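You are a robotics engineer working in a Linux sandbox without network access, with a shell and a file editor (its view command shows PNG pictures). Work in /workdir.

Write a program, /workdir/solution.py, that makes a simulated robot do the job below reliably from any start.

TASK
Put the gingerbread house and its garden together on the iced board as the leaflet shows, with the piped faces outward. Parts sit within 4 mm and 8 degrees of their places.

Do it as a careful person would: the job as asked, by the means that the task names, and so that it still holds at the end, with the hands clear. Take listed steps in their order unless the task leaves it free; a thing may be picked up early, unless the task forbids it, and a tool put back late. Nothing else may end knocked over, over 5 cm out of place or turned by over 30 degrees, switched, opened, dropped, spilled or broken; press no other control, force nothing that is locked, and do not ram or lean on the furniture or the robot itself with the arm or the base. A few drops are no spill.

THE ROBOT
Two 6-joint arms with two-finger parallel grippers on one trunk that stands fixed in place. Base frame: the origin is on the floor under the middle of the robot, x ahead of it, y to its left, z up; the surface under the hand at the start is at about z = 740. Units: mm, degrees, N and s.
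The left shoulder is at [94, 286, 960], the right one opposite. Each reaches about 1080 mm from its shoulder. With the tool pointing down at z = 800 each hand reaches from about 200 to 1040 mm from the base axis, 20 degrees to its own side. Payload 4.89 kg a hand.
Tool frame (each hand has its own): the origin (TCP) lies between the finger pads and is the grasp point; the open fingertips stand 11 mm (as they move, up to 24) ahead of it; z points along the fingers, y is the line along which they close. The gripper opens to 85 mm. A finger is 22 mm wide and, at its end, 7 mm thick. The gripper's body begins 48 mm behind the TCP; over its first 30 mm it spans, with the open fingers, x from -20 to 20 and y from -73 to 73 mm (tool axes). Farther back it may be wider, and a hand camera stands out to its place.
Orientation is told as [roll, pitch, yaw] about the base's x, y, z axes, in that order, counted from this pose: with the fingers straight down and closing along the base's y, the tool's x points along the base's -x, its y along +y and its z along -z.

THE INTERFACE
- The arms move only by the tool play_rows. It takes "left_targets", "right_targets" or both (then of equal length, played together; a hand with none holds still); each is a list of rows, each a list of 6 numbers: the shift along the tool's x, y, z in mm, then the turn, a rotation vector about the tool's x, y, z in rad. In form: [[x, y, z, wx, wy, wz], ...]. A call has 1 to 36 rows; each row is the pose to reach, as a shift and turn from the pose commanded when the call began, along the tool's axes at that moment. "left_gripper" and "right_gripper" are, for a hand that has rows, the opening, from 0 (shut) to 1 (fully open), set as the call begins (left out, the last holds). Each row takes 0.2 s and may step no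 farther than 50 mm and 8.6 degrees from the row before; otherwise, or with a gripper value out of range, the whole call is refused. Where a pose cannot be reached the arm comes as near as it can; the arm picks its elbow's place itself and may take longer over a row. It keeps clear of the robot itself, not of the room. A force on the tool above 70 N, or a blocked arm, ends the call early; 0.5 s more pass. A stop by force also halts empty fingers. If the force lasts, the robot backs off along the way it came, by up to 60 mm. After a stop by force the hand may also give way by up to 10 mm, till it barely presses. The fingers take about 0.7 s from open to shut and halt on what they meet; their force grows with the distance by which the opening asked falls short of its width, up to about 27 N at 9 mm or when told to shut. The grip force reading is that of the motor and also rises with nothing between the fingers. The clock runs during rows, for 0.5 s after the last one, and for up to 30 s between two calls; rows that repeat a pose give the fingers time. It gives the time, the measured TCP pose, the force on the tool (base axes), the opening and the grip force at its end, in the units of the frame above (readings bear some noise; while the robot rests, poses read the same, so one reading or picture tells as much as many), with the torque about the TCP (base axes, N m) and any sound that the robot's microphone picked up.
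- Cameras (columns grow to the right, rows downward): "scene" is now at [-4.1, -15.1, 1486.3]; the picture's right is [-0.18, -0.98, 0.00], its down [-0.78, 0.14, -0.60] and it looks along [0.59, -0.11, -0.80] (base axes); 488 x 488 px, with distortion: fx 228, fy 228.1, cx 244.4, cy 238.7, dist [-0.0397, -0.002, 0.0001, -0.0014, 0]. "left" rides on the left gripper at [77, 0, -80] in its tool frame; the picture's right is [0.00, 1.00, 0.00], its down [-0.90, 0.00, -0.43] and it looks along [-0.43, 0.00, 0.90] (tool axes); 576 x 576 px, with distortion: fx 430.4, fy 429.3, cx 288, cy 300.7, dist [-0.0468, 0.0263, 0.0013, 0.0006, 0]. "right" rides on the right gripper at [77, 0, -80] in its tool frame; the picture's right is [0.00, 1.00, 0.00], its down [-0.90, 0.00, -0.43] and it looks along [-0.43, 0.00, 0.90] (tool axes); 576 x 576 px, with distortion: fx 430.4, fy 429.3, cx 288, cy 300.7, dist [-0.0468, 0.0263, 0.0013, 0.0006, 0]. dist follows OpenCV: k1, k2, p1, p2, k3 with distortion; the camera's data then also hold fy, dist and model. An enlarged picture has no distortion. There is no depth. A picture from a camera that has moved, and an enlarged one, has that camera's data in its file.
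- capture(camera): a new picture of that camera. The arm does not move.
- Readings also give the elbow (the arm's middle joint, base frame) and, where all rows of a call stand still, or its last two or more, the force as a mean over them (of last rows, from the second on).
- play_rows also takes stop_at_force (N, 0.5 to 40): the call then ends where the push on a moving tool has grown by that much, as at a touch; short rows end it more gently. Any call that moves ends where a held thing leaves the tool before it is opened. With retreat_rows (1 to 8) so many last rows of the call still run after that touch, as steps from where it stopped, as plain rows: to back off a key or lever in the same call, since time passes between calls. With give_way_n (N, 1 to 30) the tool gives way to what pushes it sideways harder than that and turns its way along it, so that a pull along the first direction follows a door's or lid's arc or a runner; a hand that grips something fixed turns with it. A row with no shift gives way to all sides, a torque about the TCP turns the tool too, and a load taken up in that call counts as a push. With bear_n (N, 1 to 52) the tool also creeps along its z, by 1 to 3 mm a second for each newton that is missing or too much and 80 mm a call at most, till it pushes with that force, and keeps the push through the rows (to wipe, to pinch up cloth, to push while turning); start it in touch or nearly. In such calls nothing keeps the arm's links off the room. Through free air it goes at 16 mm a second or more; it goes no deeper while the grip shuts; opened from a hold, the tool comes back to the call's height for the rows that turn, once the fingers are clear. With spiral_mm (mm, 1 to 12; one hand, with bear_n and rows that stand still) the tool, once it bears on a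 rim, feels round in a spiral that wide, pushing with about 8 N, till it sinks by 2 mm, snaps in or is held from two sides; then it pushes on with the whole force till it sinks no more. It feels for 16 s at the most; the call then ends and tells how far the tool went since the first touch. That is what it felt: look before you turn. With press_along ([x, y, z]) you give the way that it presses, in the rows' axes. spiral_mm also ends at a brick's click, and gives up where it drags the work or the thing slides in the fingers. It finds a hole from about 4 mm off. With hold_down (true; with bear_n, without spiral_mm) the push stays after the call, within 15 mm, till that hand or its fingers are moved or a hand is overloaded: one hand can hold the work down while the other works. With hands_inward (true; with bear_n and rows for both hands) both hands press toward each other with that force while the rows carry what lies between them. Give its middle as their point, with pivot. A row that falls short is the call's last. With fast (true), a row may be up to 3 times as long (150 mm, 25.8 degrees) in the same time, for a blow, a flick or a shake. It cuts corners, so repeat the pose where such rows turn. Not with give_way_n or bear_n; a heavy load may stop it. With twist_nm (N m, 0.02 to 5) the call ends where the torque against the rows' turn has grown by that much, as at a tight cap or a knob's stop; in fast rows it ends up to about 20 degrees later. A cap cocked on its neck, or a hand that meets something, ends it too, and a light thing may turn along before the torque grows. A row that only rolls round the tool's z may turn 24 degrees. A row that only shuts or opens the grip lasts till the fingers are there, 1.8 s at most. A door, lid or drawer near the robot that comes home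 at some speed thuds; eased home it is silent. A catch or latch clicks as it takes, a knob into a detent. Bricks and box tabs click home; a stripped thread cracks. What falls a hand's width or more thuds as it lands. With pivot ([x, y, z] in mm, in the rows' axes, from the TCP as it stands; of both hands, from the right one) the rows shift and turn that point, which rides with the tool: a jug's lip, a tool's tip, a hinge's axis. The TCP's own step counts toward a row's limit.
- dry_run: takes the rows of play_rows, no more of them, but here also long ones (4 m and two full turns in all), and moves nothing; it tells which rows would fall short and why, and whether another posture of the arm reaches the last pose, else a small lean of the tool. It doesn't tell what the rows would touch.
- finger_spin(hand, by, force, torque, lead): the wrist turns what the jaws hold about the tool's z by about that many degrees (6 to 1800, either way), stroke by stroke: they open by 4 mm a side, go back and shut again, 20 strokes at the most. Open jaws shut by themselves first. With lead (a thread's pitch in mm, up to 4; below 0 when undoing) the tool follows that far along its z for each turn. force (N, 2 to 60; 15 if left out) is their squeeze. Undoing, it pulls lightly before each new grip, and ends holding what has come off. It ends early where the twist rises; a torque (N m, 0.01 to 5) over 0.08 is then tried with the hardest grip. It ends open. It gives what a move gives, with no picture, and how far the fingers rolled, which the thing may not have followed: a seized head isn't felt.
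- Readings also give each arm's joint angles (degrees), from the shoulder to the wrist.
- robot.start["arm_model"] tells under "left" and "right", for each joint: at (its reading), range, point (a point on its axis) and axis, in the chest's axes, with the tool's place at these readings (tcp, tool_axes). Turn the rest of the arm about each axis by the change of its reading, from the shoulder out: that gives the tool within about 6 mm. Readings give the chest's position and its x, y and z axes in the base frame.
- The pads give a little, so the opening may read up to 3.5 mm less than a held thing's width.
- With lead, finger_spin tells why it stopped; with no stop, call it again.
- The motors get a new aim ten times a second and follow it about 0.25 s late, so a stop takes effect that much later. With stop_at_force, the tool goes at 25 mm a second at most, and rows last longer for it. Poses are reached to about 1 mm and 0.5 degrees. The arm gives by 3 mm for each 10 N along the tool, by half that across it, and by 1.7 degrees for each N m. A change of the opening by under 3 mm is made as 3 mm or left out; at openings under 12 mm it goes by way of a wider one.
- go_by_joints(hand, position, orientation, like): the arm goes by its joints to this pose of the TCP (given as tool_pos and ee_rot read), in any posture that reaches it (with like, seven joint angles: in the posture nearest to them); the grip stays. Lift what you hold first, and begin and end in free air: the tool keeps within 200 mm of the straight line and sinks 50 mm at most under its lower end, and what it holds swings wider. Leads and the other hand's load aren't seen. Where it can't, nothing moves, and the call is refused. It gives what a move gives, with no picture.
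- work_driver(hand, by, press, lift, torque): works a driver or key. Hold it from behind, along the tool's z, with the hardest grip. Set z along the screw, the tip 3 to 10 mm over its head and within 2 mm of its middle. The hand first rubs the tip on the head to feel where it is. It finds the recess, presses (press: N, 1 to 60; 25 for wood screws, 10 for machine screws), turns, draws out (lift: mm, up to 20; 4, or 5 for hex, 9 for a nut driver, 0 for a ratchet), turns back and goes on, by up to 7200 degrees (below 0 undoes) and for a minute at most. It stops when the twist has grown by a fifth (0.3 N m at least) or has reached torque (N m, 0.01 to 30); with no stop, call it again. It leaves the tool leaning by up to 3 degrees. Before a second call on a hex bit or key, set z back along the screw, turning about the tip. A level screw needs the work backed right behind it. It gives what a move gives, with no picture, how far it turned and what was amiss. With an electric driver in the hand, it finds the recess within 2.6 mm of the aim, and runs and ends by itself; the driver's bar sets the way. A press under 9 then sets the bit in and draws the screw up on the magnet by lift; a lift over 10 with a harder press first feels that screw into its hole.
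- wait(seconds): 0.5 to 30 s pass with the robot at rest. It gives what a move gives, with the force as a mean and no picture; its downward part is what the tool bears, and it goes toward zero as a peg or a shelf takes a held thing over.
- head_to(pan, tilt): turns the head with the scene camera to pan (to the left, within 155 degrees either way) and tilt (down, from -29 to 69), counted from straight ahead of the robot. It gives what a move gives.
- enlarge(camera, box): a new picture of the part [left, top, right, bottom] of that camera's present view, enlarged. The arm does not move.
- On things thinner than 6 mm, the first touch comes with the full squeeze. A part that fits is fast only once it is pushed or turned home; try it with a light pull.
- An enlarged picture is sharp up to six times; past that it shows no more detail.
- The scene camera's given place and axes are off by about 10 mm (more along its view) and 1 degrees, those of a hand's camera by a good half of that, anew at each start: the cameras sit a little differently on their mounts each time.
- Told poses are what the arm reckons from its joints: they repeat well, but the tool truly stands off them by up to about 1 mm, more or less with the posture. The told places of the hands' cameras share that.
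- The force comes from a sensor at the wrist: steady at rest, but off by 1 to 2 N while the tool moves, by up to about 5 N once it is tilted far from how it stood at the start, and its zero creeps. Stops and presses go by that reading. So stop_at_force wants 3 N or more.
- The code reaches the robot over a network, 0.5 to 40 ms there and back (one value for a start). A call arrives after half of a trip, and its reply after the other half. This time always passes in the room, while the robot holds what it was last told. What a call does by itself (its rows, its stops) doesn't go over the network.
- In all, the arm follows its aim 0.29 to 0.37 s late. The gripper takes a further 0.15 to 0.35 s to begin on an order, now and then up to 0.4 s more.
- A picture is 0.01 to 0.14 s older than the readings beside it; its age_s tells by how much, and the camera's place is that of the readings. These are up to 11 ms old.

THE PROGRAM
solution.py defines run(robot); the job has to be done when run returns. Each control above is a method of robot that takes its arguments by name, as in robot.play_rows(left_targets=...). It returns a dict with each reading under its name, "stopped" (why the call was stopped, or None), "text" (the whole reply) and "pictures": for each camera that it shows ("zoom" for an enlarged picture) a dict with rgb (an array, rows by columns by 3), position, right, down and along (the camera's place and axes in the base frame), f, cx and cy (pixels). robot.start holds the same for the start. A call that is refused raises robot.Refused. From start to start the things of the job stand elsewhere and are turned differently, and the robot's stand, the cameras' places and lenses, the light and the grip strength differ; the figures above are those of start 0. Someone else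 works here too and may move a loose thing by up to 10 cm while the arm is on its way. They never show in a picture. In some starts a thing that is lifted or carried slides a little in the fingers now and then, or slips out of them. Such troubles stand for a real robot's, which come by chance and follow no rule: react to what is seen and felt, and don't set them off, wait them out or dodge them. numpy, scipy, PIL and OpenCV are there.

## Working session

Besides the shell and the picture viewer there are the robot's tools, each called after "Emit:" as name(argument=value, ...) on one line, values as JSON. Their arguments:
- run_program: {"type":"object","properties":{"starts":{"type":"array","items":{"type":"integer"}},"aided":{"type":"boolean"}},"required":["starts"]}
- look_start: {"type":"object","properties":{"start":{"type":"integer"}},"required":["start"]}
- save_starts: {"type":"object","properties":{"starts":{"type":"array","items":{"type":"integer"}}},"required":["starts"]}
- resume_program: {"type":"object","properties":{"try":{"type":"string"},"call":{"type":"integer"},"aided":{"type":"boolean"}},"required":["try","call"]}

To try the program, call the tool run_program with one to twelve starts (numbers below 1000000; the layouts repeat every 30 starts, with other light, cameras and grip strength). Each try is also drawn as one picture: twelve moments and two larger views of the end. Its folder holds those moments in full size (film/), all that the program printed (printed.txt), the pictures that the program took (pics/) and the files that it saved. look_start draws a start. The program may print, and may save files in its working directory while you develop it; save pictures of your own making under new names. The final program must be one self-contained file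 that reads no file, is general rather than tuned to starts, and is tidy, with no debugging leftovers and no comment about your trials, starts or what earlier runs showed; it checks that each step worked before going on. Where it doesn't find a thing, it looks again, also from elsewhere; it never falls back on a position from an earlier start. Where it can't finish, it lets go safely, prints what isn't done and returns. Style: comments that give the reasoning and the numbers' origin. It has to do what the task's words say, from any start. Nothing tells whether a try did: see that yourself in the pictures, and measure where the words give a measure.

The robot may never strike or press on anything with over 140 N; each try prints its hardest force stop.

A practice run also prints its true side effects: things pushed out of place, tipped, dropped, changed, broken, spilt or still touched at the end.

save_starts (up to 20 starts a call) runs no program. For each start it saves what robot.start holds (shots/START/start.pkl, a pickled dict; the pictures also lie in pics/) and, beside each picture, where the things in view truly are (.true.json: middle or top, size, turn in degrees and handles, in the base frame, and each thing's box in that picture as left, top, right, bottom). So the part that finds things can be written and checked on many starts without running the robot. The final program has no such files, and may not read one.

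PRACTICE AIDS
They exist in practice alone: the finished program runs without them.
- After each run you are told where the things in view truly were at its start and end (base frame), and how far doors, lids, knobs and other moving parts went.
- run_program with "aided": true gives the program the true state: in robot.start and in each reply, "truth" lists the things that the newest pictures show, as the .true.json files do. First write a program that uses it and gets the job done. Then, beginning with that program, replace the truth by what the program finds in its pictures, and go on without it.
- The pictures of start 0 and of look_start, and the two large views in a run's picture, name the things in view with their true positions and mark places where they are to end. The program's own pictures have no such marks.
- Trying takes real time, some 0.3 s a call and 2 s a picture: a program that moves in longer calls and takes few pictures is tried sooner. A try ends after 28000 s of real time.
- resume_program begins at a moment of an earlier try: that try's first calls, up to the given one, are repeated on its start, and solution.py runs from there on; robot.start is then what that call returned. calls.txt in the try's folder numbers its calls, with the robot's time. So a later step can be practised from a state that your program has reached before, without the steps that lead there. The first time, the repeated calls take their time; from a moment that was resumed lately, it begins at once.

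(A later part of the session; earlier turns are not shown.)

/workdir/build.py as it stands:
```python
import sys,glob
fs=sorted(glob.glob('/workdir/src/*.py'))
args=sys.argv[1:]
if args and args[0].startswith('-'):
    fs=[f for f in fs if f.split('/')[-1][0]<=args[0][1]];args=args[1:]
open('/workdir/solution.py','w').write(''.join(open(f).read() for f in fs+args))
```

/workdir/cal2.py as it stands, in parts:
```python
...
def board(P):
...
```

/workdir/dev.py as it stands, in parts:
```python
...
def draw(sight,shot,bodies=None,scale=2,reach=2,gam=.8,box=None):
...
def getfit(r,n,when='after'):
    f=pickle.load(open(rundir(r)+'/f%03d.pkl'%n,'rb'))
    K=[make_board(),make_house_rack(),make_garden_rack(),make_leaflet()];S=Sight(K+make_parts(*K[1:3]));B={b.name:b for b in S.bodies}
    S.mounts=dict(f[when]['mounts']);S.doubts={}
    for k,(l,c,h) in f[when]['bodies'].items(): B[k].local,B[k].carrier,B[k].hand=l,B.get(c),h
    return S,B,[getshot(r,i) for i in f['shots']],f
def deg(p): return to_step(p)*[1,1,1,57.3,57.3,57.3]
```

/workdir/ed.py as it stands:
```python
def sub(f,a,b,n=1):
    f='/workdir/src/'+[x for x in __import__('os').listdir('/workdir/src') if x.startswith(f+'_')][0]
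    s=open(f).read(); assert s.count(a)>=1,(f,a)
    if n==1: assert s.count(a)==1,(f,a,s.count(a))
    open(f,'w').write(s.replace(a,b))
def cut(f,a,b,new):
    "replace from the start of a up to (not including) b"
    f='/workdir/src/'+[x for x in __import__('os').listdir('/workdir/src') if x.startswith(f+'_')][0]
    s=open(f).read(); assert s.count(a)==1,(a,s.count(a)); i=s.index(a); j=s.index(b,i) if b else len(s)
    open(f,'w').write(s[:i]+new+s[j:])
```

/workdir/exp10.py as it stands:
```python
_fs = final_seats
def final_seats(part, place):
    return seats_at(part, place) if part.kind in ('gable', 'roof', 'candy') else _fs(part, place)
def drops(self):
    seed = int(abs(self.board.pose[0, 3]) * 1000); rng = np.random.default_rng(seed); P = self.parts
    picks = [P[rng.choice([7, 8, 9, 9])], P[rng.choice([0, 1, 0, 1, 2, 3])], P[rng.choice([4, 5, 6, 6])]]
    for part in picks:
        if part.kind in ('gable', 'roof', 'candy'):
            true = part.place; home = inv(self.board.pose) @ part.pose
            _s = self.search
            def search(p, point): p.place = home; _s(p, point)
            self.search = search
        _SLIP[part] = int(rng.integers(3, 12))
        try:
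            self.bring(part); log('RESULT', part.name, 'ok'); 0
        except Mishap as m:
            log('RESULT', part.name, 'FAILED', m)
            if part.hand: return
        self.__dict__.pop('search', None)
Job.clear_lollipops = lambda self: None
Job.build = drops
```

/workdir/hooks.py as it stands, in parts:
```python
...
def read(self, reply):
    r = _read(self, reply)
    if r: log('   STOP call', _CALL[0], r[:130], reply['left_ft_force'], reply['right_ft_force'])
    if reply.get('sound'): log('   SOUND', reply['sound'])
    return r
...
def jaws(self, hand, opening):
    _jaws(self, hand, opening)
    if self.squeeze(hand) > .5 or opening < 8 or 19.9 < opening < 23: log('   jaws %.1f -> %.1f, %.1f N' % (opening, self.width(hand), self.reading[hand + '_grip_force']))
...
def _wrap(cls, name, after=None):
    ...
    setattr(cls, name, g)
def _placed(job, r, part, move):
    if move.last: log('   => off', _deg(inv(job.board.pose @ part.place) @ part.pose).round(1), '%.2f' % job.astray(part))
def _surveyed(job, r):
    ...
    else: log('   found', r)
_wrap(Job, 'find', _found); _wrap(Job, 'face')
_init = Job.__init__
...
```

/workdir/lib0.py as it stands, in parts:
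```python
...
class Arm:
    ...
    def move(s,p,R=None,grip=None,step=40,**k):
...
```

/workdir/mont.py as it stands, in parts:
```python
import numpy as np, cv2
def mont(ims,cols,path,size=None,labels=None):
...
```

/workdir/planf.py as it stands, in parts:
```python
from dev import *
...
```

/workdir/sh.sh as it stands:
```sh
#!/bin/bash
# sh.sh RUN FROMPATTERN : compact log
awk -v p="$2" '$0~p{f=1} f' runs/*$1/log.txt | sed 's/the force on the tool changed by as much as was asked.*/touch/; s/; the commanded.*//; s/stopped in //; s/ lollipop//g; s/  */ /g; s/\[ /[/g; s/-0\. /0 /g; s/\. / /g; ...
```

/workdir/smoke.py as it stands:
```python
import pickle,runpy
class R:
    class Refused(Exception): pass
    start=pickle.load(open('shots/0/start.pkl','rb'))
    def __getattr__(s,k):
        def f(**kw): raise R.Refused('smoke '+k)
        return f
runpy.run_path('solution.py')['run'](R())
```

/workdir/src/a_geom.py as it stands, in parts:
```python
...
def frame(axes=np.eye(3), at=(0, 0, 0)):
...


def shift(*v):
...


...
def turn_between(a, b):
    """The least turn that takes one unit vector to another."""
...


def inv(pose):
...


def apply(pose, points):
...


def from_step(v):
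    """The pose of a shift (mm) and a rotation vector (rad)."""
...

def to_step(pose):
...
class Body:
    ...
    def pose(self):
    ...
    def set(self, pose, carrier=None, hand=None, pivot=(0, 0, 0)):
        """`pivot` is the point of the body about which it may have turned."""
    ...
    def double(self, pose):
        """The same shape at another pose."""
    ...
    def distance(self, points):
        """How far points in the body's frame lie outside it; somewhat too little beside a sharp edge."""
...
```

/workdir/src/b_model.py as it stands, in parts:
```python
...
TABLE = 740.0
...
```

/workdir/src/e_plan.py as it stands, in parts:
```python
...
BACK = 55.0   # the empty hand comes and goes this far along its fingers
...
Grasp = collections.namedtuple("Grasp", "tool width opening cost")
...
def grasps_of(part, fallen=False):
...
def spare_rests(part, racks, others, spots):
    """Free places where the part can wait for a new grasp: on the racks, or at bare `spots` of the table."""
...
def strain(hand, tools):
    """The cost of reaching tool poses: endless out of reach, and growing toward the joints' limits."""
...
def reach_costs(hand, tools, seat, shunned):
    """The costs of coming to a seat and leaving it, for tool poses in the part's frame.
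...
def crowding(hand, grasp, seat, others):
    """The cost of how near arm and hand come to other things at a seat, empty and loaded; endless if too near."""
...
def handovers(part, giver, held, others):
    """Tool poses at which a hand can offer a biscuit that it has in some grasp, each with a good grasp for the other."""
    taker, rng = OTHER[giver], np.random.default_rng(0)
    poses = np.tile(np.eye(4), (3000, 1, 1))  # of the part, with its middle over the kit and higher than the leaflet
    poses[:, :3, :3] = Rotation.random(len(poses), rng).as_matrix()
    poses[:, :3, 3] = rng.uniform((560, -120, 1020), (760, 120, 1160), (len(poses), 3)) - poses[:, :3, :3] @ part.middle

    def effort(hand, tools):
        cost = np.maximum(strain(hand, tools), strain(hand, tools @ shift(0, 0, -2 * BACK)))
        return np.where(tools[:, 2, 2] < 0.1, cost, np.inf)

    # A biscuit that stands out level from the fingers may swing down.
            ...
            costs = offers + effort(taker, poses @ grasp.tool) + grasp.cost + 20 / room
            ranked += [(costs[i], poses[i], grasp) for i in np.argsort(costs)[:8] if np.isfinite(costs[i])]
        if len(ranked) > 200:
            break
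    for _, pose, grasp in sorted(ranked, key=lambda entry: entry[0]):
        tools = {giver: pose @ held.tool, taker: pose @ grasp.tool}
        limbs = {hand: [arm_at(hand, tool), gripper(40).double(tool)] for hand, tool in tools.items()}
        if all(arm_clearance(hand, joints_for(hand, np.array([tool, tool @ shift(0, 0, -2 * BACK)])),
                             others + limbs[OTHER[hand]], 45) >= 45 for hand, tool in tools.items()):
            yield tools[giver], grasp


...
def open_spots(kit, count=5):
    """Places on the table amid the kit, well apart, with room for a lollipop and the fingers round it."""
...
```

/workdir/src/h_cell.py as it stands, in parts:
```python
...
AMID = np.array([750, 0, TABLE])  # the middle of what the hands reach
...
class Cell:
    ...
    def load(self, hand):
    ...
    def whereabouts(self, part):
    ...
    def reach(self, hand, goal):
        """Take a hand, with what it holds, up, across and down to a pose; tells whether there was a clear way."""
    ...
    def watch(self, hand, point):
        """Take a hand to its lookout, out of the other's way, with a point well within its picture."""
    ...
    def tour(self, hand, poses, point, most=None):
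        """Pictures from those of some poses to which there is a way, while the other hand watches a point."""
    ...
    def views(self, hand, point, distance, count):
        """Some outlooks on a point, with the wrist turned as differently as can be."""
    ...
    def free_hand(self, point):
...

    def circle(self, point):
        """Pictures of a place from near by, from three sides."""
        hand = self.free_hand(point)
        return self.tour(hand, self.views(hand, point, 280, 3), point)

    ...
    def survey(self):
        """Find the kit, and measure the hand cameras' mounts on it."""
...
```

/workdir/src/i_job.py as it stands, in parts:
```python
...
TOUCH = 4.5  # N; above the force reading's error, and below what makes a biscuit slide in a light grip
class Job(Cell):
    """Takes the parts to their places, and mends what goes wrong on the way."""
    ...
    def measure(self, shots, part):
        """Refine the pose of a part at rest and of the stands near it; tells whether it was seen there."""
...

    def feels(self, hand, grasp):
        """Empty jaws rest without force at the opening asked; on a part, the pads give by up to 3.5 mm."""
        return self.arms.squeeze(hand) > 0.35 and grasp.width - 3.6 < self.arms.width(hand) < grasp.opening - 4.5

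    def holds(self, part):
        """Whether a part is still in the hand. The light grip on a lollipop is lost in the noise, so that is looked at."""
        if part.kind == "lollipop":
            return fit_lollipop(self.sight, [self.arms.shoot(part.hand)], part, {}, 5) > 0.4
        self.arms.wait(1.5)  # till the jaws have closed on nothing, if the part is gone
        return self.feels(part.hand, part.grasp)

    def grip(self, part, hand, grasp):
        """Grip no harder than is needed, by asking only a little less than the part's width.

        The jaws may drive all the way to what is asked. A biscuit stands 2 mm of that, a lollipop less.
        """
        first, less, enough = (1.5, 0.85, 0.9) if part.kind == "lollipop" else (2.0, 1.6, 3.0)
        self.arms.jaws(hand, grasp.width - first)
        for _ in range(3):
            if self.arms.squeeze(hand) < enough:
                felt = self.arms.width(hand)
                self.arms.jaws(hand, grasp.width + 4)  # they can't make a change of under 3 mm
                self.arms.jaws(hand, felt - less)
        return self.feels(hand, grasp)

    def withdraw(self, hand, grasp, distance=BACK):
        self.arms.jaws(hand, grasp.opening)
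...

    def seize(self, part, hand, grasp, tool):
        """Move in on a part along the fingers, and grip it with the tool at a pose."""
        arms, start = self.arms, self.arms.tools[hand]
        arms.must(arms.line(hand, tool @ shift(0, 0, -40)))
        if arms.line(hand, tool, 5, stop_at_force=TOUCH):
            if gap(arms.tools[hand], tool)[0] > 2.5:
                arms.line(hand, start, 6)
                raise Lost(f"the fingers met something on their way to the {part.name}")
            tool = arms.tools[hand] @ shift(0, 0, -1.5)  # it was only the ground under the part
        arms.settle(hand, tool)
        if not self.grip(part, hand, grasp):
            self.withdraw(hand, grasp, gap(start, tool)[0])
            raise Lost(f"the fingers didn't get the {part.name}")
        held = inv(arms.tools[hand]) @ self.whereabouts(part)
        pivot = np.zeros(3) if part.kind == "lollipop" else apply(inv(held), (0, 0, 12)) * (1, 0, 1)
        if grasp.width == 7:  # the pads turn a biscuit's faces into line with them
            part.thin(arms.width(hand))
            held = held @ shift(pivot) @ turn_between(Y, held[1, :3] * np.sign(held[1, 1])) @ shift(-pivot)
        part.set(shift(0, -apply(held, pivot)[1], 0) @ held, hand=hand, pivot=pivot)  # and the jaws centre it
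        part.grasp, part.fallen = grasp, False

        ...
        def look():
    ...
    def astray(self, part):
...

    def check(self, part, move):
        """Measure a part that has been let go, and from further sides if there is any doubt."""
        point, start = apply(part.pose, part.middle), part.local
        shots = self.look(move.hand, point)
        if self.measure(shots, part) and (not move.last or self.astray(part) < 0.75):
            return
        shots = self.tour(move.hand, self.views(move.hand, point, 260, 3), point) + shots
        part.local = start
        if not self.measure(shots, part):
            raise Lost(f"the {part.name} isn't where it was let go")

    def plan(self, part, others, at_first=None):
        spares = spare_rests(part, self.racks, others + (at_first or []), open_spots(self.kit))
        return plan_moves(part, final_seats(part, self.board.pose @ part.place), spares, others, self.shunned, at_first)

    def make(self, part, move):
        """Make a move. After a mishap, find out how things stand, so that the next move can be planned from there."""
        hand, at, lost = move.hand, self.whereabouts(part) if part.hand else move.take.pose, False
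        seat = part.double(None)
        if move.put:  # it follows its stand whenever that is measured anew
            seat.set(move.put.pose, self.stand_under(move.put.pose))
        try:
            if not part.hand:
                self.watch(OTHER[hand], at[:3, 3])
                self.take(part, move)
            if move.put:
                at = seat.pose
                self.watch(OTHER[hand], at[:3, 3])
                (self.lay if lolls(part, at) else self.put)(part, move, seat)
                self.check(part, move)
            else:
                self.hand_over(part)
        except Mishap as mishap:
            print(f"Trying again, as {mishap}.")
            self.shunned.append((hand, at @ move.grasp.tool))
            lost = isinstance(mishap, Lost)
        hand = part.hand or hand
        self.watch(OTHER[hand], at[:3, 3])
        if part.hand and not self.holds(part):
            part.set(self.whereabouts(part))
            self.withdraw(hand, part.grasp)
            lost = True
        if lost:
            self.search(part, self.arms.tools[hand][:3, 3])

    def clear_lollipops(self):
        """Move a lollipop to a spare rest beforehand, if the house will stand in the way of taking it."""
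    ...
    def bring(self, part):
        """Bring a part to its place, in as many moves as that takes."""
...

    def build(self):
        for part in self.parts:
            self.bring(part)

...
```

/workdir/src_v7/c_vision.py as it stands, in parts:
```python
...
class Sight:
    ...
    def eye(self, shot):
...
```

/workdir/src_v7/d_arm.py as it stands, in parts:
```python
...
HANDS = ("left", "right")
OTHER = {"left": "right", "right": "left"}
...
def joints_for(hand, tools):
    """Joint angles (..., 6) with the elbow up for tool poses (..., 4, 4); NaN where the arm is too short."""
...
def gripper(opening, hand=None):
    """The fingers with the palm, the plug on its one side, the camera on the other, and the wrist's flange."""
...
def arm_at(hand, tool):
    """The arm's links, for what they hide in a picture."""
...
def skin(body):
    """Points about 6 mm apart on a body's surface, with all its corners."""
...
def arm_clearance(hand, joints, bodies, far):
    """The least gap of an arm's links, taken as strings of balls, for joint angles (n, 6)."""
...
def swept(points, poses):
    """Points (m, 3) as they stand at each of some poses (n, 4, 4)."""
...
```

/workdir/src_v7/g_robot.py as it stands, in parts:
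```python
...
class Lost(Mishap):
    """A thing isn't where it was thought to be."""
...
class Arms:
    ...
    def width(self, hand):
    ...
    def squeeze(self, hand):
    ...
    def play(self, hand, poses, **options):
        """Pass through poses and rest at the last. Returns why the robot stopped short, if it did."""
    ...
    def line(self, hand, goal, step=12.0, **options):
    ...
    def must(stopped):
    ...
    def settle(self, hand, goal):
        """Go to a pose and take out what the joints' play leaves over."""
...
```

View /workdir/pics/a1.png

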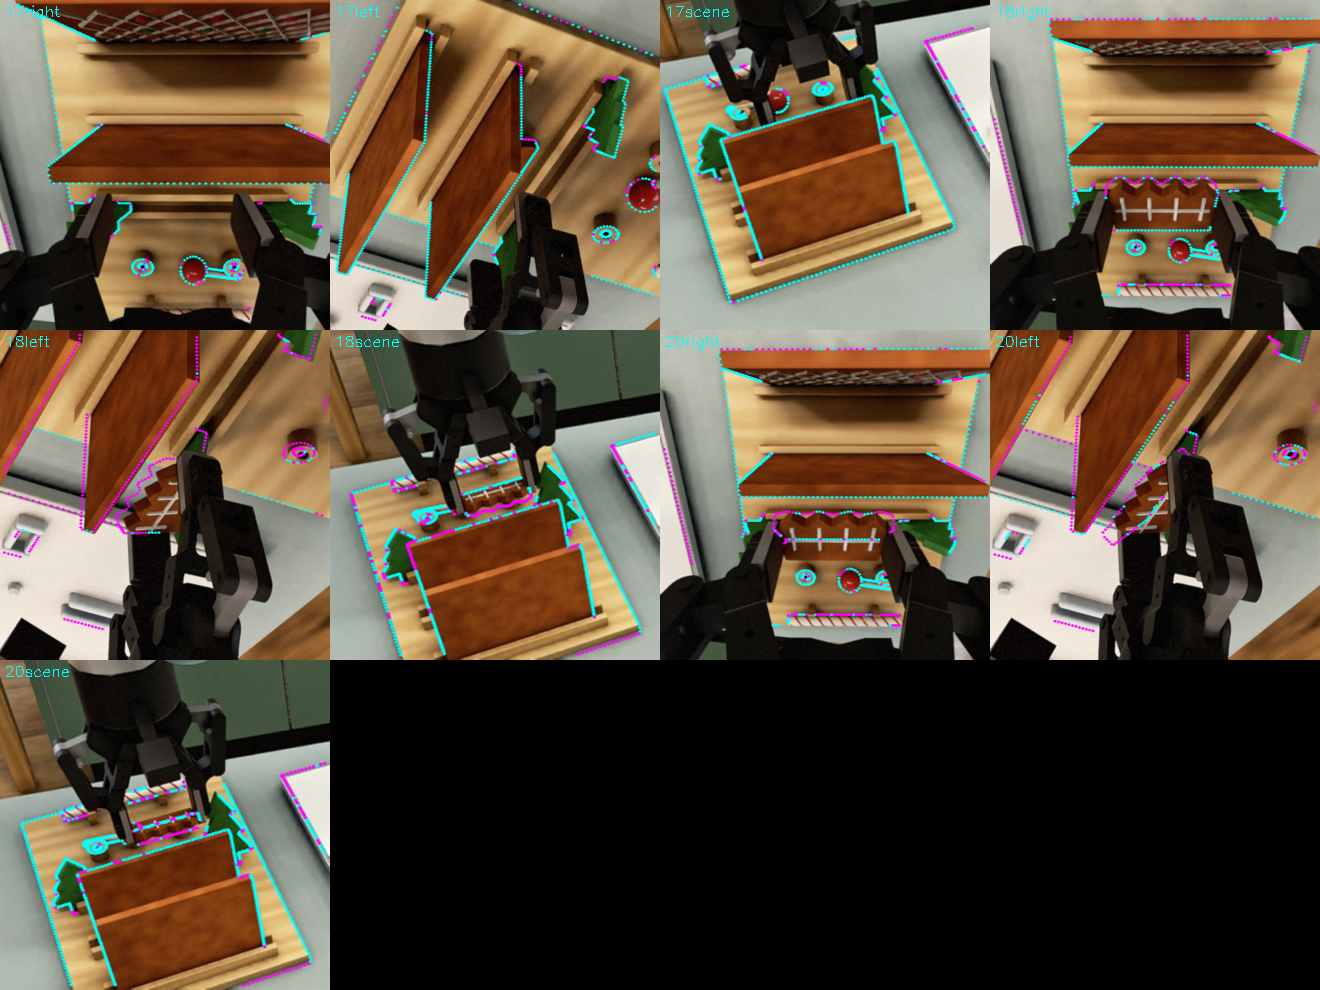

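```bash
cd /workdir && export OMP_NUM_THREADS=1 OPENBLAS_NUM_THREADS=1; cat > t.py <<'EOF'
from dev import *
S,B,sh,f=getfit('044_start4',18);p=B['fence'];held=Grasp(inv(p.pose),56,65,0)
print(deg(p.pose))
rooms=[]
for g in grasps_of(p):
    tool,points=inv(held.tool)@g.tool,skin(gripper(g.opening))
    r=gripper(held.opening).distance(apply(tool,points)).min()
    apart=[shift(0,0,b)@tool for b in(15,40)]+[tool@shift(0,0,-b) for b in (15,40)]
    rooms.append((r,gripper(held.opening).distance(swept(points,apart).reshape(-1,3)).min(),g.cost))
rooms=np.array(rooms);print(len(rooms),rooms[np.argsort(-rooms[:,:2].min(1))[:8]])
others=[b for b in S.bodies if b is not p and b.pose is not None]
print(len(list(itertools.islice(handovers(p,'right',held,others),12))))
# start 1
S,B,sh,f=getfit('044_start1',36);p=B['fence'];print(p.hand,deg(inv(p.pose)));K=S.bodies[:4]
p.grasp=Grasp(inv(p.pose),7,13,0);others=[b for b in S.bodies if b is not p and b.pose is not None]
t=inv(p.pose);print('tips',apply(t,(0,0,24)),'z',t[:3,2],'x',t[:3,0])
for s in final_seats(p,K[0].pose@p.place)+[r[0] for r in spare_rests(p,K[1:3],others,[])]:
    c=reach_costs(p.hand,t[None],s,[])[0];print('%.2f %.1f %.1f;'%(t[:3,2]@s.pose[2,:3],c,crowding(p.hand,p.grasp,s,others) if np.isfinite(c) else -1),end=' ')
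EOF
python3 t.py; python3 - <<'EOF'
import sys;sys.path.insert(0,'/workdir')
from dev import *
ims=[cv2.imread('runs/044_start7/film/11_610s.png')[...,::-1]]
n=len(glob.glob('runs/044_start7/s*.pkl'))
S,B,sh,f=getfit('044_start7',54)
ims+=[draw(S,k,None,1) for k in sh[:2]]
mont(ims,3,'pics/a.png',520,['end','a','b'])
EOF
```

```text
[-15.91   0.74  22.96  82.98  83.48  58.27]
516 [[ 8.61 10.91  4.29]
 [ 8.61 10.91  4.29]
 [ 8.5  10.03  4.29]
 [ 8.5  10.03  4.29]
 [ 8.48  9.5   3.86]
 [ 8.33  9.84  3.86]
 [ 7.99  8.93  3.05]
 [ 7.99  8.93  3.05]]
0
left [ -3.49  -0.06  42.12  -0.11 172.45   0.4 ]
tips [-0.34  0.05 18.33] z [ 0.13  0.   -0.99] x [-0.99 -0.   -0.13]
-0.99 inf -1.0; -0.99 inf -1.0; -0.99 inf -1.0; -0.99 inf -1.0; -0.99 inf -1.0; -0.99 inf -1.0; -0.99 inf -1.0; -0.99 inf -1.0; -0.99 0.0 inf; -0.99 0.0 inf; 
```

View /workdir/pics/a.png

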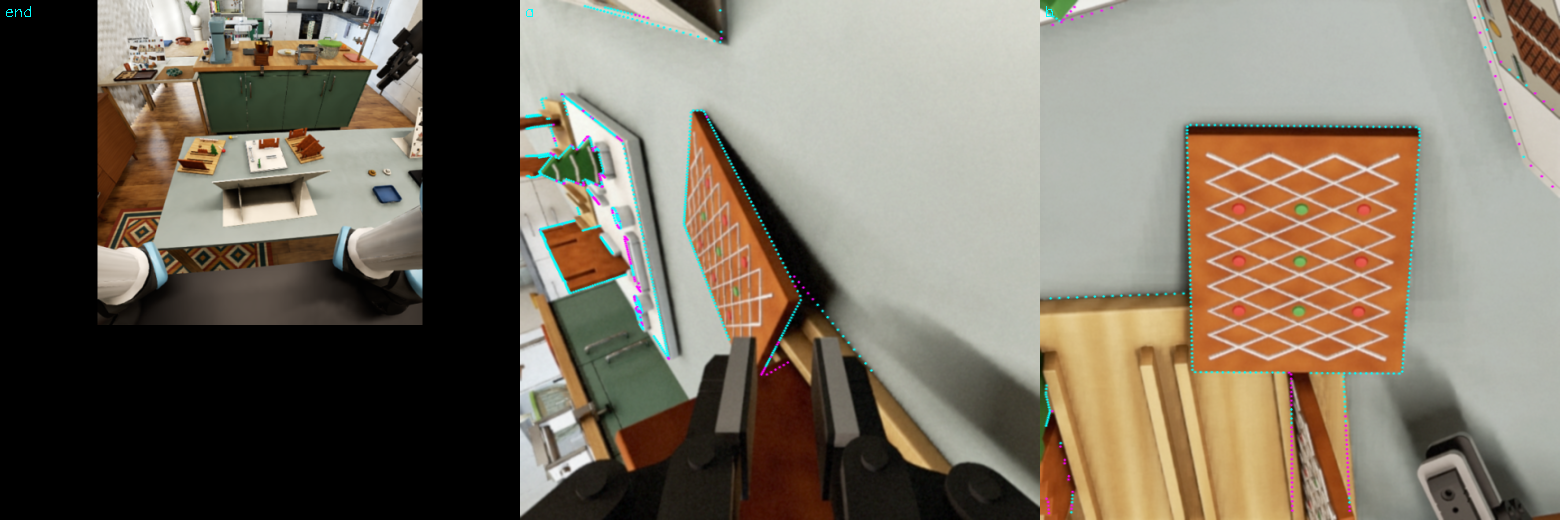

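```bash
cd /workdir && export OMP_NUM_THREADS=1 OPENBLAS_NUM_THREADS=1; cat > t.py <<'EOF'
from dev import *
S,B,sh,f=getfit('044_start4',18);part=B['fence'];held=Grasp(inv(part.pose),56,65,0);giver='right';taker='left'
others=[b for b in S.bodies if b is not part and b.pose is not None]
for n in (3000,20000):
    rng=np.random.default_rng(0)
    poses = np.tile(np.eye(4), (n, 1, 1))
    poses[:, :3, :3] = Rotation.random(len(poses), rng).as_matrix()
    poses[:, :3, 3] = rng.uniform((560, -120, 1020), (760, 120, 1160), (len(poses), 3)) - poses[:, :3, :3] @ part.middle
    def effort(hand, tools):
        cost = np.maximum(strain(hand, tools), strain(hand, tools @ shift(0, 0, -2 * BACK)))
        return np.where(tools[:, 2, 2] < 0.1, cost, np.inf)
    offers=effort(giver,poses@held.tool);print(np.isfinite(offers).sum());poses=poses[offers<5]
    c=0
    for g in sorted(grasps_of(part),key=lambda g:g.cost):
        tool,points=inv(held.tool)@g.tool,skin(gripper(g.opening))
        r=gripper(held.opening).distance(apply(tool,points)).min()
        if r>3.5:
            e=effort(taker,poses@g.tool);ok=np.flatnonzero(np.isfinite(e));cl=[]
            for i in ok[:6]:
                tools = {giver: poses[i] @ held.tool, taker: poses[i] @ g.tool}
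                limbs = {hand: [arm_at(hand, tool), gripper(40).double(tool)] for hand, tool in tools.items()}
                cl.append([round(arm_clearance(hand, joints_for(hand, np.array([tool, tool @ shift(0, 0, -2 * BACK)])), others + limbs[OTHER[hand]], 45)) for hand, tool in tools.items()])
            print('%.1f %.1f'%(g.cost,r),tool[:3,2],len(ok),cl);c+=1
            if c>7:break
EOF
python3 t.py
```

```text
559
1.6 9.6 [-0.93  0.14  0.33] 116 [[45, 38], [45, 38], [-41, -46], [45, 38], [45, 38], [45, 38]]
1.6 9.6 [-0.93  0.14  0.33] 105 [[23, 8], [45, 38], [45, 38], [-41, -46], [45, 38], [45, 38]]
1.6 9.7 [-0.93 -0.12  0.33] 114 [[43, 18], [45, 38], [45, 38], [-71, -71], [45, 38], [45, 38]]
1.6 9.7 [-0.93 -0.12  0.33] 108 [[43, 18], [45, 38], [-71, -71], [45, 38], [45, 38], [45, 38]]
1.8 13.1 [-0.93  0.14  0.33] 116 [[45, 39], [45, 39], [-42, -42], [45, 39], [45, 39], [45, 39]]
1.8 13.1 [-0.93  0.14  0.33] 105 [[24, 7], [45, 39], [45, 39], [-42, -42], [45, 39], [45, 39]]
1.8 13.0 [-0.93 -0.12  0.33] 115 [[41, 19], [45, 39], [45, 39], [-69, -71], [45, 39], [45, 39]]
1.8 13.0 [-0.93 -0.12  0.33] 109 [[41, 19], [45, 39], [-69, -71], [45, 39], [45, 39], [45, 39]]
3418
1.6 9.6 [-0.93  0.14  0.33] 715 [[45, 38], [45, 38], [45, 38], [-55, -5], [45, 38], [45, 38]]
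1.6 9.6 [-0.93  0.14  0.33] 657 [[45, 38], [38, 13], [45, 38], [-55, -5], [45, 38], [45, 38]]
1.6 9.7 [-0.93 -0.12  0.33] 758 [[45, 38], [45, 38], [45, 38], [45, 38], [-43, -9], [-68, -69]]
1.6 9.7 [-0.93 -0.12  0.33] 687 [[45, 38], [45, 38], [45, 38], [45, 38], [-43, -9], [-68, -69]]
1.8 13.1 [-0.93  0.14  0.33] 712 [[45, 39], [45, 39], [45, 39], [-55, -7], [45, 39], [45, 39]]
1.8 13.1 [-0.93  0.14  0.33] 652 [[45, 39], [37, 15], [45, 39], [-55, -7], [45, 39], [45, 39]]
1.8 13.0 [-0.93 -0.12  0.33] 761 [[45, 39], [45, 39], [45, 39], [45, 39], [-43, -7], [-70, -70]]
1.8 13.0 [-0.93 -0.12  0.33] 690 [[45, 39], [45, 39], [45, 39], [45, 39], [-43, -7], [-70, -70]]
```

```bash
cd /workdir && export OMP_NUM_THREADS=1 OPENBLAS_NUM_THREADS=1; bash sh.sh 044_start5 "RESCUE" 150 | grep -E "jaws|STOP|MISHAP|^take|^put|^check|^hand|fence \[" | awk 'NR<8 || NR>62' | head -64; bash sh.sh 044_start2 "RESCUE" 150 | grep -E "jaws|STOP|MISHAP|^take" | head -20
```

```text
take call 112 fence ('right', 'RESCUE w36 slant 90', 'tilt 25/-1')
 f16 s37 fence [-0.6 0 -0.2 1.5 0.1 0.7] 0.90; board [0.1 -0.2 0.1 0 0 0.1] 0.82; garden rack [0.5 0.8 -0.2 0 0 0.1] 0.91;
 STOP call 123 row 3 (right hand): the held thing left the tool
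 jaws 30.8 -> 31.7, 3.0 N
MISHAP call 129 the fingers didn't get the fence
 f21 s40 fence [0.6 0.7 0.9 -3.6 -0.6 2 ] 0.77;
 f22 s40 fence [-1.1 -1 -0.1 -5.8 0.9 0.7] 0.66;
 f70 s109 fence [-3.1 0.2 -0.1 0.9 0 -0.2] 0.48; board [0.1 0.1 -0.1 0 0 0 ] 0.81;
 f71 s112 fence [-4.7 0.7 -0.4 2 -0.1 -0.8] 0.53; board [0.3 -0.9 -0.4 0 0 0 ] 0.81;
take call 356 fence ('right', 'last', 'tilt 2/0')
 f72 s115 fence [0.4 -0.5 -0.1 -0.4 0 0.2] 0.52; board [1.2 -1 -0.1 0 0 0 ] 0.80;
 jaws 5.0 -> 6.7, 7.1 N
put call 370 fence ('right', 'last', 'tilt 2/0') fence
 f73 s118 fence [0.9 -0.3 2.6 0.3 1 0.6] 0.64; board [0.7 -1 -0.1 0 0 0 ] 0.77;
 f74 s118 fence [0.6 0.7 2.2 1 1.9 -1 ] 0.57;
 f75 s118 fence [1.2 -0.7 0.2 -0.1 -0.4 1.2] 0.69; board [0.6 -0.7 0 0 0 -0.1] 0.77;
 f76 s121 fence [-0.4 0 -0.1 0.1 0.8 0.2] 0.64; board [0.6 -0.6 -0.1 0 0 -0.1] 0.76;
 f77 s121 fence [-0.2 0.8 -0.6 0.5 -0.1 -1.3] 0.58;
 f78 s121 fence [-0.1 -0.6 0.4 -0.1 0.8 1 ] 0.67; board [0.6 -0.4 0 0 0 -0.1] 0.77;
 STOP call 385 row 8 (right hand): touch
 f79 s124 fence [-0.5 0 -2.1 -0.1 0.2 0.1] 0.56; board [0.5 -0.6 0.1 0 0 0 ] 0.78;
 f80 s124 fence [1.6 0.7 -9.8 0.2 -2.2 -1.1] 0.54;
 f81 s124 fence [-0.1 -0.2 -0.3 -0.1 -0.6 0.2] 0.63; board [0.4 -0.5 0.1 0 0 0 ] 0.78;
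check call 390 fence ('right', 'last', 'tilt 2/0')
 f82 s127 fence [-0.8 0.6 -0.1 2.8 0 0.1] 0.47; board [0.2 -0.2 -0.1 0 0 0 ] 0.80;
 f83 s130 fence [-1.5 0.6 -0.3 2 0 -0.6] 0.47; board [-0.4 0 -0.3 0 0 0.1] 0.79;
MISHAP call 400 the fence isn't where it was let go
 f88 s133 fence [4.1 1.7 1 -0.8 0.6 3.6] 0.51;
 f89 s133 fence [-5.2 2.6 -3.2 -2.5 4.2 -1.6] 0.49;
 f90 s133 fence [1.5 2.2 1.5 -0.5 -6.9 5.4] 0.40;
 f91 s133 fence [0.9 2.1 -3.1 0 -2.5 -9.1] 0.47;
 f92 s133 fence [-5.4 1.8 -0.2 -2.4 1.3 -4.3] 0.48;
MISHAP call 426 the fence can't be brought to its place
take call 426 window gable ('right', 'last', 'tilt 0/0')
 jaws 5.0 -> 6.7, 9.1 N
put call 440 window gable ('right', 'last', 'tilt 0/0') window gable
 jaws 5.0 -> 4.3, 0.0 N
MISHAP call 443 the arm stopped: forced slip
take call 468 window gable ('right', 'last', 'tilt 10/0')
 jaws 5.0 -> 6.7, 8.8 N
put call 482 window gable ('right', 'last', 'tilt 10/0') window gable
 STOP call 497 row 5 (right hand): touch
 STOP call 508 row 4 (right hand): touch
 STOP call 509 row 5 (right hand): it sank and bears again, or is held from two sides
check call 514 window gable ('right', 'last', 'tilt 10/0')
take call 518 candy stick ('right', 'last', 'tilt 14/0')
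 jaws 8.0 -> 10.1, 22.4 N
put call 533 candy stick ('right', 'last', 'tilt 14/0') candy stick
MISHAP call 536 the arm stopped: forced slip
take call 562 candy stick ('left', 'last', 'tilt 0/0')
 jaws 8.0 -> 9.6, 23.5 N
put call 576 candy stick ('left', 'last', 'tilt 0/0') candy stick
check call 596 candy stick ('left', 'last', 'tilt 0/0')
take call 110 fence ('right', 'RESCUE w56 slant 90', 'tilt 0/-1')
 STOP call 118 row 9 (right hand): touch
 jaws 52.9 -> 53.5, 0.7 N
MISHAP call 130 the fingers didn't get the fence
take call 152 fence ('left', 'RESCUE w56 slant 90', 'tilt 0/-1')
MISHAP call 171 the fingers didn't get the fence
take call 191 fence ('left', 'RESCUE w7 slant 28', 'tilt 27/-1')
 jaws 5.0 -> 8.5, 9.7 N
 jaws 5.0 -> 6.5, 19.2 N
take call 257 right wall ('right', 'last', 'tilt 15/15')
 jaws 5.0 -> 6.8, 5.4 N
 jaws 5.0 -> 4.8, 0.2 N
MISHAP call 274 the arm stopped: forced slip
take call 302 right wall ('right', 'RESCUE w70 slant 90', 'tilt 14/-1')
 jaws 68.0 -> 69.2, 1.5 N
 STOP call 317 row 3 (right hand): the held thing left the tool
 jaws 67.6 -> 68.8, 3.1 N
 jaws 5.0 -> 6.5, 18.9 N
take call 369 candy stick ('left', 'last', 'tilt 0/15')
 jaws 8.0 -> 9.5, 3.1 N
```

```bash
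cd /workdir && export OMP_NUM_THREADS=1 OPENBLAS_NUM_THREADS=1; bash sh.sh 044_start5 "take call 280" 150 | head -34; python3 vf.py 044_start5 260 16:a:fence 83:a:fence >/dev/null; cp pics/a.png pics/a1.png;  python3 vf.py 044_start2 260 $(grep -A1 "take call 110" runs/044_start2/log.txt | tail -1 | awk '{print $2}'):a:fence $(grep -A1 "take call 152" runs/044_start2/log.txt | tail -1 | awk '{print $2}'):a:fence >/dev/null; python3 -c "
import cv2,numpy as np
cv2.imwrite('pics/a.png',np.vstack([cv2.imread('pics/a1.png'),cv2.imread('pics/a.png')]))"
```

```text
take call 280 fence ('left', 'RESCUE w56 slant 90', 'tilt 7/-1')
 f48 s85 fence [-0.4 -4.9 -1.3 -6.9 2.7 2.7] 0.62; board [-0.9 1.4 -0.2 0 0 0 ] 0.89; garden rack [1.2 -1.4 0 0 0 0 ] 0.97;
 jaws 54.0 -> 54.0, 5.2 N
hand_over call 293 fence
 f49 s88 fence [0.6 -2.1 0.7 -2 -0.1 0.1] 0.64;
 f50 s88 fence [1.7 -2.2 0.4 -0.9 -0.5 0 ] 0.51;
 f51 s88 fence [0.1 -1.5 0.6 -1.7 -0.5 0.1] 0.71;
 f52 s91 fence [-0.1 -2.7 0.2 -8.9 0 0.2] 0.43;
 f53 s91 fence [0 -3.4 0.1 -11.1 0.1 0.6] 0.50;
 f54 s91 fence [-0.3 -1 -0.1 -1 -0.1 0.1] 0.60;
 f55 s94 fence [0.3 -0.3 0.1 -0.4 0.1 0.1] 0.70;
 f56 s94 fence [0.8 0.5 0.1 0.9 -0.2 0.3] 0.58;
 f57 s94 fence [0.1 -0.2 0.1 -0.1 0 -0.1] 0.73;
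 STOP call 313 row 3 (left hand): the held thing left the tool
 jaws 5.0 -> 6.7, 6.3 N
 handed right 6.7 6.0
plan call 319 fence 
 cost 7.5 moves 1
put call 319 fence ('right', 'last', 'tilt 7/7') fence
 f58 s97 fence [0.7 0.1 5.8 -0.1 0.5 0.1] 0.69; board [-0.8 0.4 -0.2 0 0 0.1] 0.79;
 f59 s97 fence [0.9 0.9 4.9 0.8 2.6 0.7] 0.68;
 f60 s97 fence [-0.5 -0.4 0.6 -0.4 -0.5 -0.2] 0.72; board [-0.7 0.4 0 0 0 0.1] 0.80;
MISHAP call 323 the fence has slid in the fingers
plan call 325 fence 
 cost 15.9 moves 1
put call 325 fence ('right', 'last', 'tilt 6/6') fence
 f61 s100 fence [-0.1 0 0.5 0.1 -0.2 0 ] 0.69; board [-0.6 0.5 0 0 0 0 ] 0.76;
 f62 s100 fence [0.4 0.7 -1.3 1.1 2.9 0.6] 0.64;
 f63 s100 fence [-0.7 0 0.6 0 -0.3 0.2] 0.71; board [-0.5 0.5 0 0 0 0 ] 0.76;
 f64 s103 fence [-0.1 0 0 0.1 0 -0.1] 0.68; board [-0.2 0.4 -0.1 0 0 0 ] 0.76;
 f65 s103 fence [0.6 0.7 -2 0.8 2.1 0.5] 0.65;
 f66 s103 fence [-0.8 -0.3 1 -0.3 -0.2 0 ] 0.71; board [-0.1 0.3 -0.2 0 0 0 ] 0.77;
 f67 s106 fence [0.3 0 -5.5 -0.1 -1.2 -0.1] 0.82; board [-0.6 0.3 0.3 0 0 0 ] 0.74;
 f68 s106 fence [-1.9 0.1 -8.8 -0.2 4.1 0.3] 0.62;
```

View /workdir/pics/a.png

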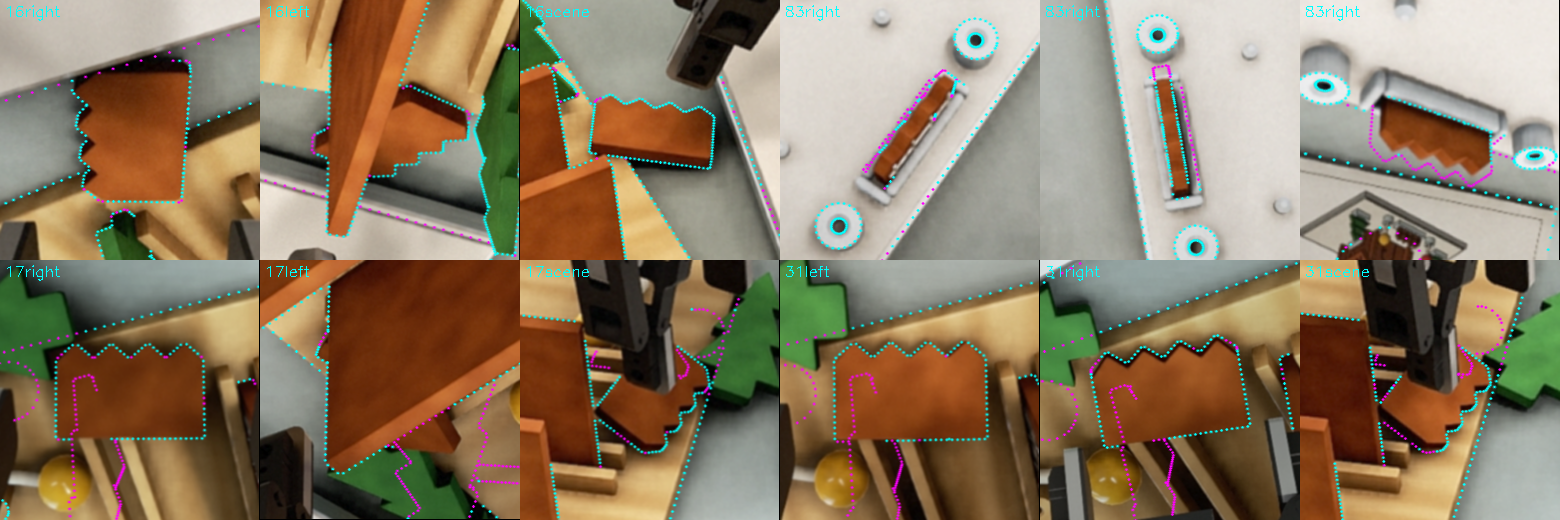

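```bash
cd /workdir && cat > e1.py <<'EOF'
from ed import *
sub('e','others + limbs[OTHER[hand]], 45) >= 45','others + limbs[OTHER[hand]], 25) >= 25')
sub('e','(3000, 1, 1)','(5000, 1, 1)')
cut('i','    def feels(','    def holds(','''    def feels(self, hand, grasp):
        """Empty jaws rest without force at the opening asked; jaws that have hardly closed hold something else."""
        return self.arms.squeeze(hand) > 0.35 and self.arms.width(hand) < grasp.opening - 4.5

''')
cut('i','        The jaws may drive all the way','        return self.feels(hand, grasp)\n\n    def withdraw','''        The jaws may drive all the way to what is asked. A biscuit stands 2.5 mm of that, a lollipop less.
        """
        first, less, enough = (1.5, 0.85, 0.9) if part.kind == "lollipop" else (2.0, 1.6, 2.0)
        self.arms.jaws(hand, grasp.width - first)
        for _ in range(3):
            if self.arms.squeeze(hand) < enough:
                felt = self.arms.width(hand)
                self.arms.jaws(hand, grasp.width + 4)  # they can't make a change of under 3 mm
                self.arms.jaws(hand, max(felt - less, 7 - 2.5))
''')
sub('i','''    def seize(self''','''    def tip_up(self, part, hand):
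        """Raise a biscuit's rim on the lower finger till it is in line with the pads, or they would lever it apart."""
        tool, pose = self.arms.tools[hand], part.pose
        corners, rim = apply(pose, part.corners), apply(tool, (0, 0, 12))
        foot = corners[np.argmax(corners @ tool[:3, 2])]
        swing = to_step(turn_between(pose[:3, 1] * np.sign(pose[:3, 1] @ tool[:3, 1]), tool[:3, 1]))
        arc = [shift(foot) @ from_step(swing * k / 6) @ shift(-foot) for k in range(1, 7)]
        if apply(arc[-1], rim)[2] > rim[2] + 3:
            self.arms.must(self.arms.play(hand, [shift(apply(step, rim) - rim) @ tool for step in arc]))
            part.set(arc[-1] @ pose)

    def seize(self''')
sub('i','''        arms.settle(hand, tool)
        if not self.grip''','''        arms.settle(hand, tool)
        if part.fallen and grasp.width == 7:
            self.tip_up(part, hand)
        if not self.grip''')
cut('i','    def check(','    def plan(','''    def check(self, part, shots, last=True):
        """Measure a part that has been let go, and from further sides if there is any doubt."""
        start = part.local
        if self.measure(shots, part) and (not last or self.astray(part) < 0.75):
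            return
        part.local = start
        if not self.measure(self.circle(apply(part.pose, part.middle)) + shots, part):
            raise Lost(f"the {part.name} isn't where it was let go")

''')
sub('i','self.check(part, move)','self.check(part, self.look(hand, apply(part.pose, part.middle)), move.last)')
cut('i','    def build(self):',None,'''    def inspect(self):
        """Look the finished work over, and set in anew what a later step has upset. The house itself is interlocked."""
        point = apply(self.board.pose, (0, -30, 60))
        shots = self.circle(point, 360)
        for part in self.parts[4:]:
            try:
                self.check(part, shots)
            except Lost:
                self.search(part, point)
            if self.astray(part) >= 1 and part.kind != "roof":
                self.bring(part)

    def build(self):
        self.survey()
        self.clear_lollipops()
        for part in self.parts:
            self.bring(part)
        self.inspect()

    def leave(self, hand):
        """Set down what a hand still holds, on a bare spot if there is a way to one, and take it up and away."""
        part, axes = self.load(hand), self.arms.tools[hand][:3, :3]
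        if part:
            any(self.reach(hand, frame(axes, spot + Z * 200)) for spot in open_spots(self.kit))
            self.arms.line(hand, frame(axes, (*self.arms.tools[hand][:2, 3], TABLE + 10)), 5, stop_at_force=TOUCH)
            part.set(self.whereabouts(part))
            self.withdraw(hand, part.grasp)
        self.watch(hand, AMID)


def run(robot):
    job = Job(robot)
    for step in (job.build, *(functools.partial(job.leave, hand) for hand in HANDS)):
        try:
            step()
        except (Mishap, robot.Refused) as trouble:
            print(f"Stopped, as {trouble}.")
    missing = [part.name for part in job.parts if job.astray(part) >= 1]
    print("Not in place: " + ", ".join(missing) + "." if missing else "The house and its garden are together.")
''')
sub('h','''    def circle(self, point):
        """Pictures of a place from near by, from three sides."""
        hand = self.free_hand(point)
        return self.tour(hand, self.views(hand, point, 280, 3), point)''','''    def circle(self, point, distance=280):
        """Pictures of a place from three sides."""
        hand = self.free_hand(point)
        return self.tour(hand, self.views(hand, point, distance, 3), point)''')
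EOF
python3 e1.py && python3 - <<'EOF'
s=open('hooks.py').read()
s=s.replace("""def _placed(job, r, part, move):
    if move.last: log""","""def _placed(job, r, part, shots, last=True):
    if last: log""")
s=s.replace("_wrap(Job, 'face')","_wrap(Job, 'face'); _wrap(Job, 'inspect')")
open('hooks.py','w').write(s)
s=open('exp10.py').read()
s=s.replace("def drops(self):\n","def drops(self):\n    self.survey()\n")
open('exp10.py','w').write(s)
EOF
python3 build.py hooks.py && python3 smoke.py
export OMP_NUM_THREADS=1 OPENBLAS_NUM_THREADS=1; (python3 planf.py 0 11 0 1 2 3 4 5 6 7 8 9 10 11 12 13 14 > o1.txt 2>&1 &) ; (python3 planf.py 0 11 15 16 17 18 19 20 21 22 23 24 25 26 27 28 29 > o2.txt 2>&1 &) ; sleep 400; cat o1.txt o2.txt | grep -c . ; grep -n "inf" o1.txt o2.txt | cut -c1-260
```

```text
Stopped, as smoke play_rows.
Stopped, as smoke play_rows.
Stopped, as smoke play_rows.
Not in place: right wall, left wall, door gable, window gable, right roof, left roof, candy stick, tall tree, short tree, fence, red lollipop, yellow lollipop.
30
```

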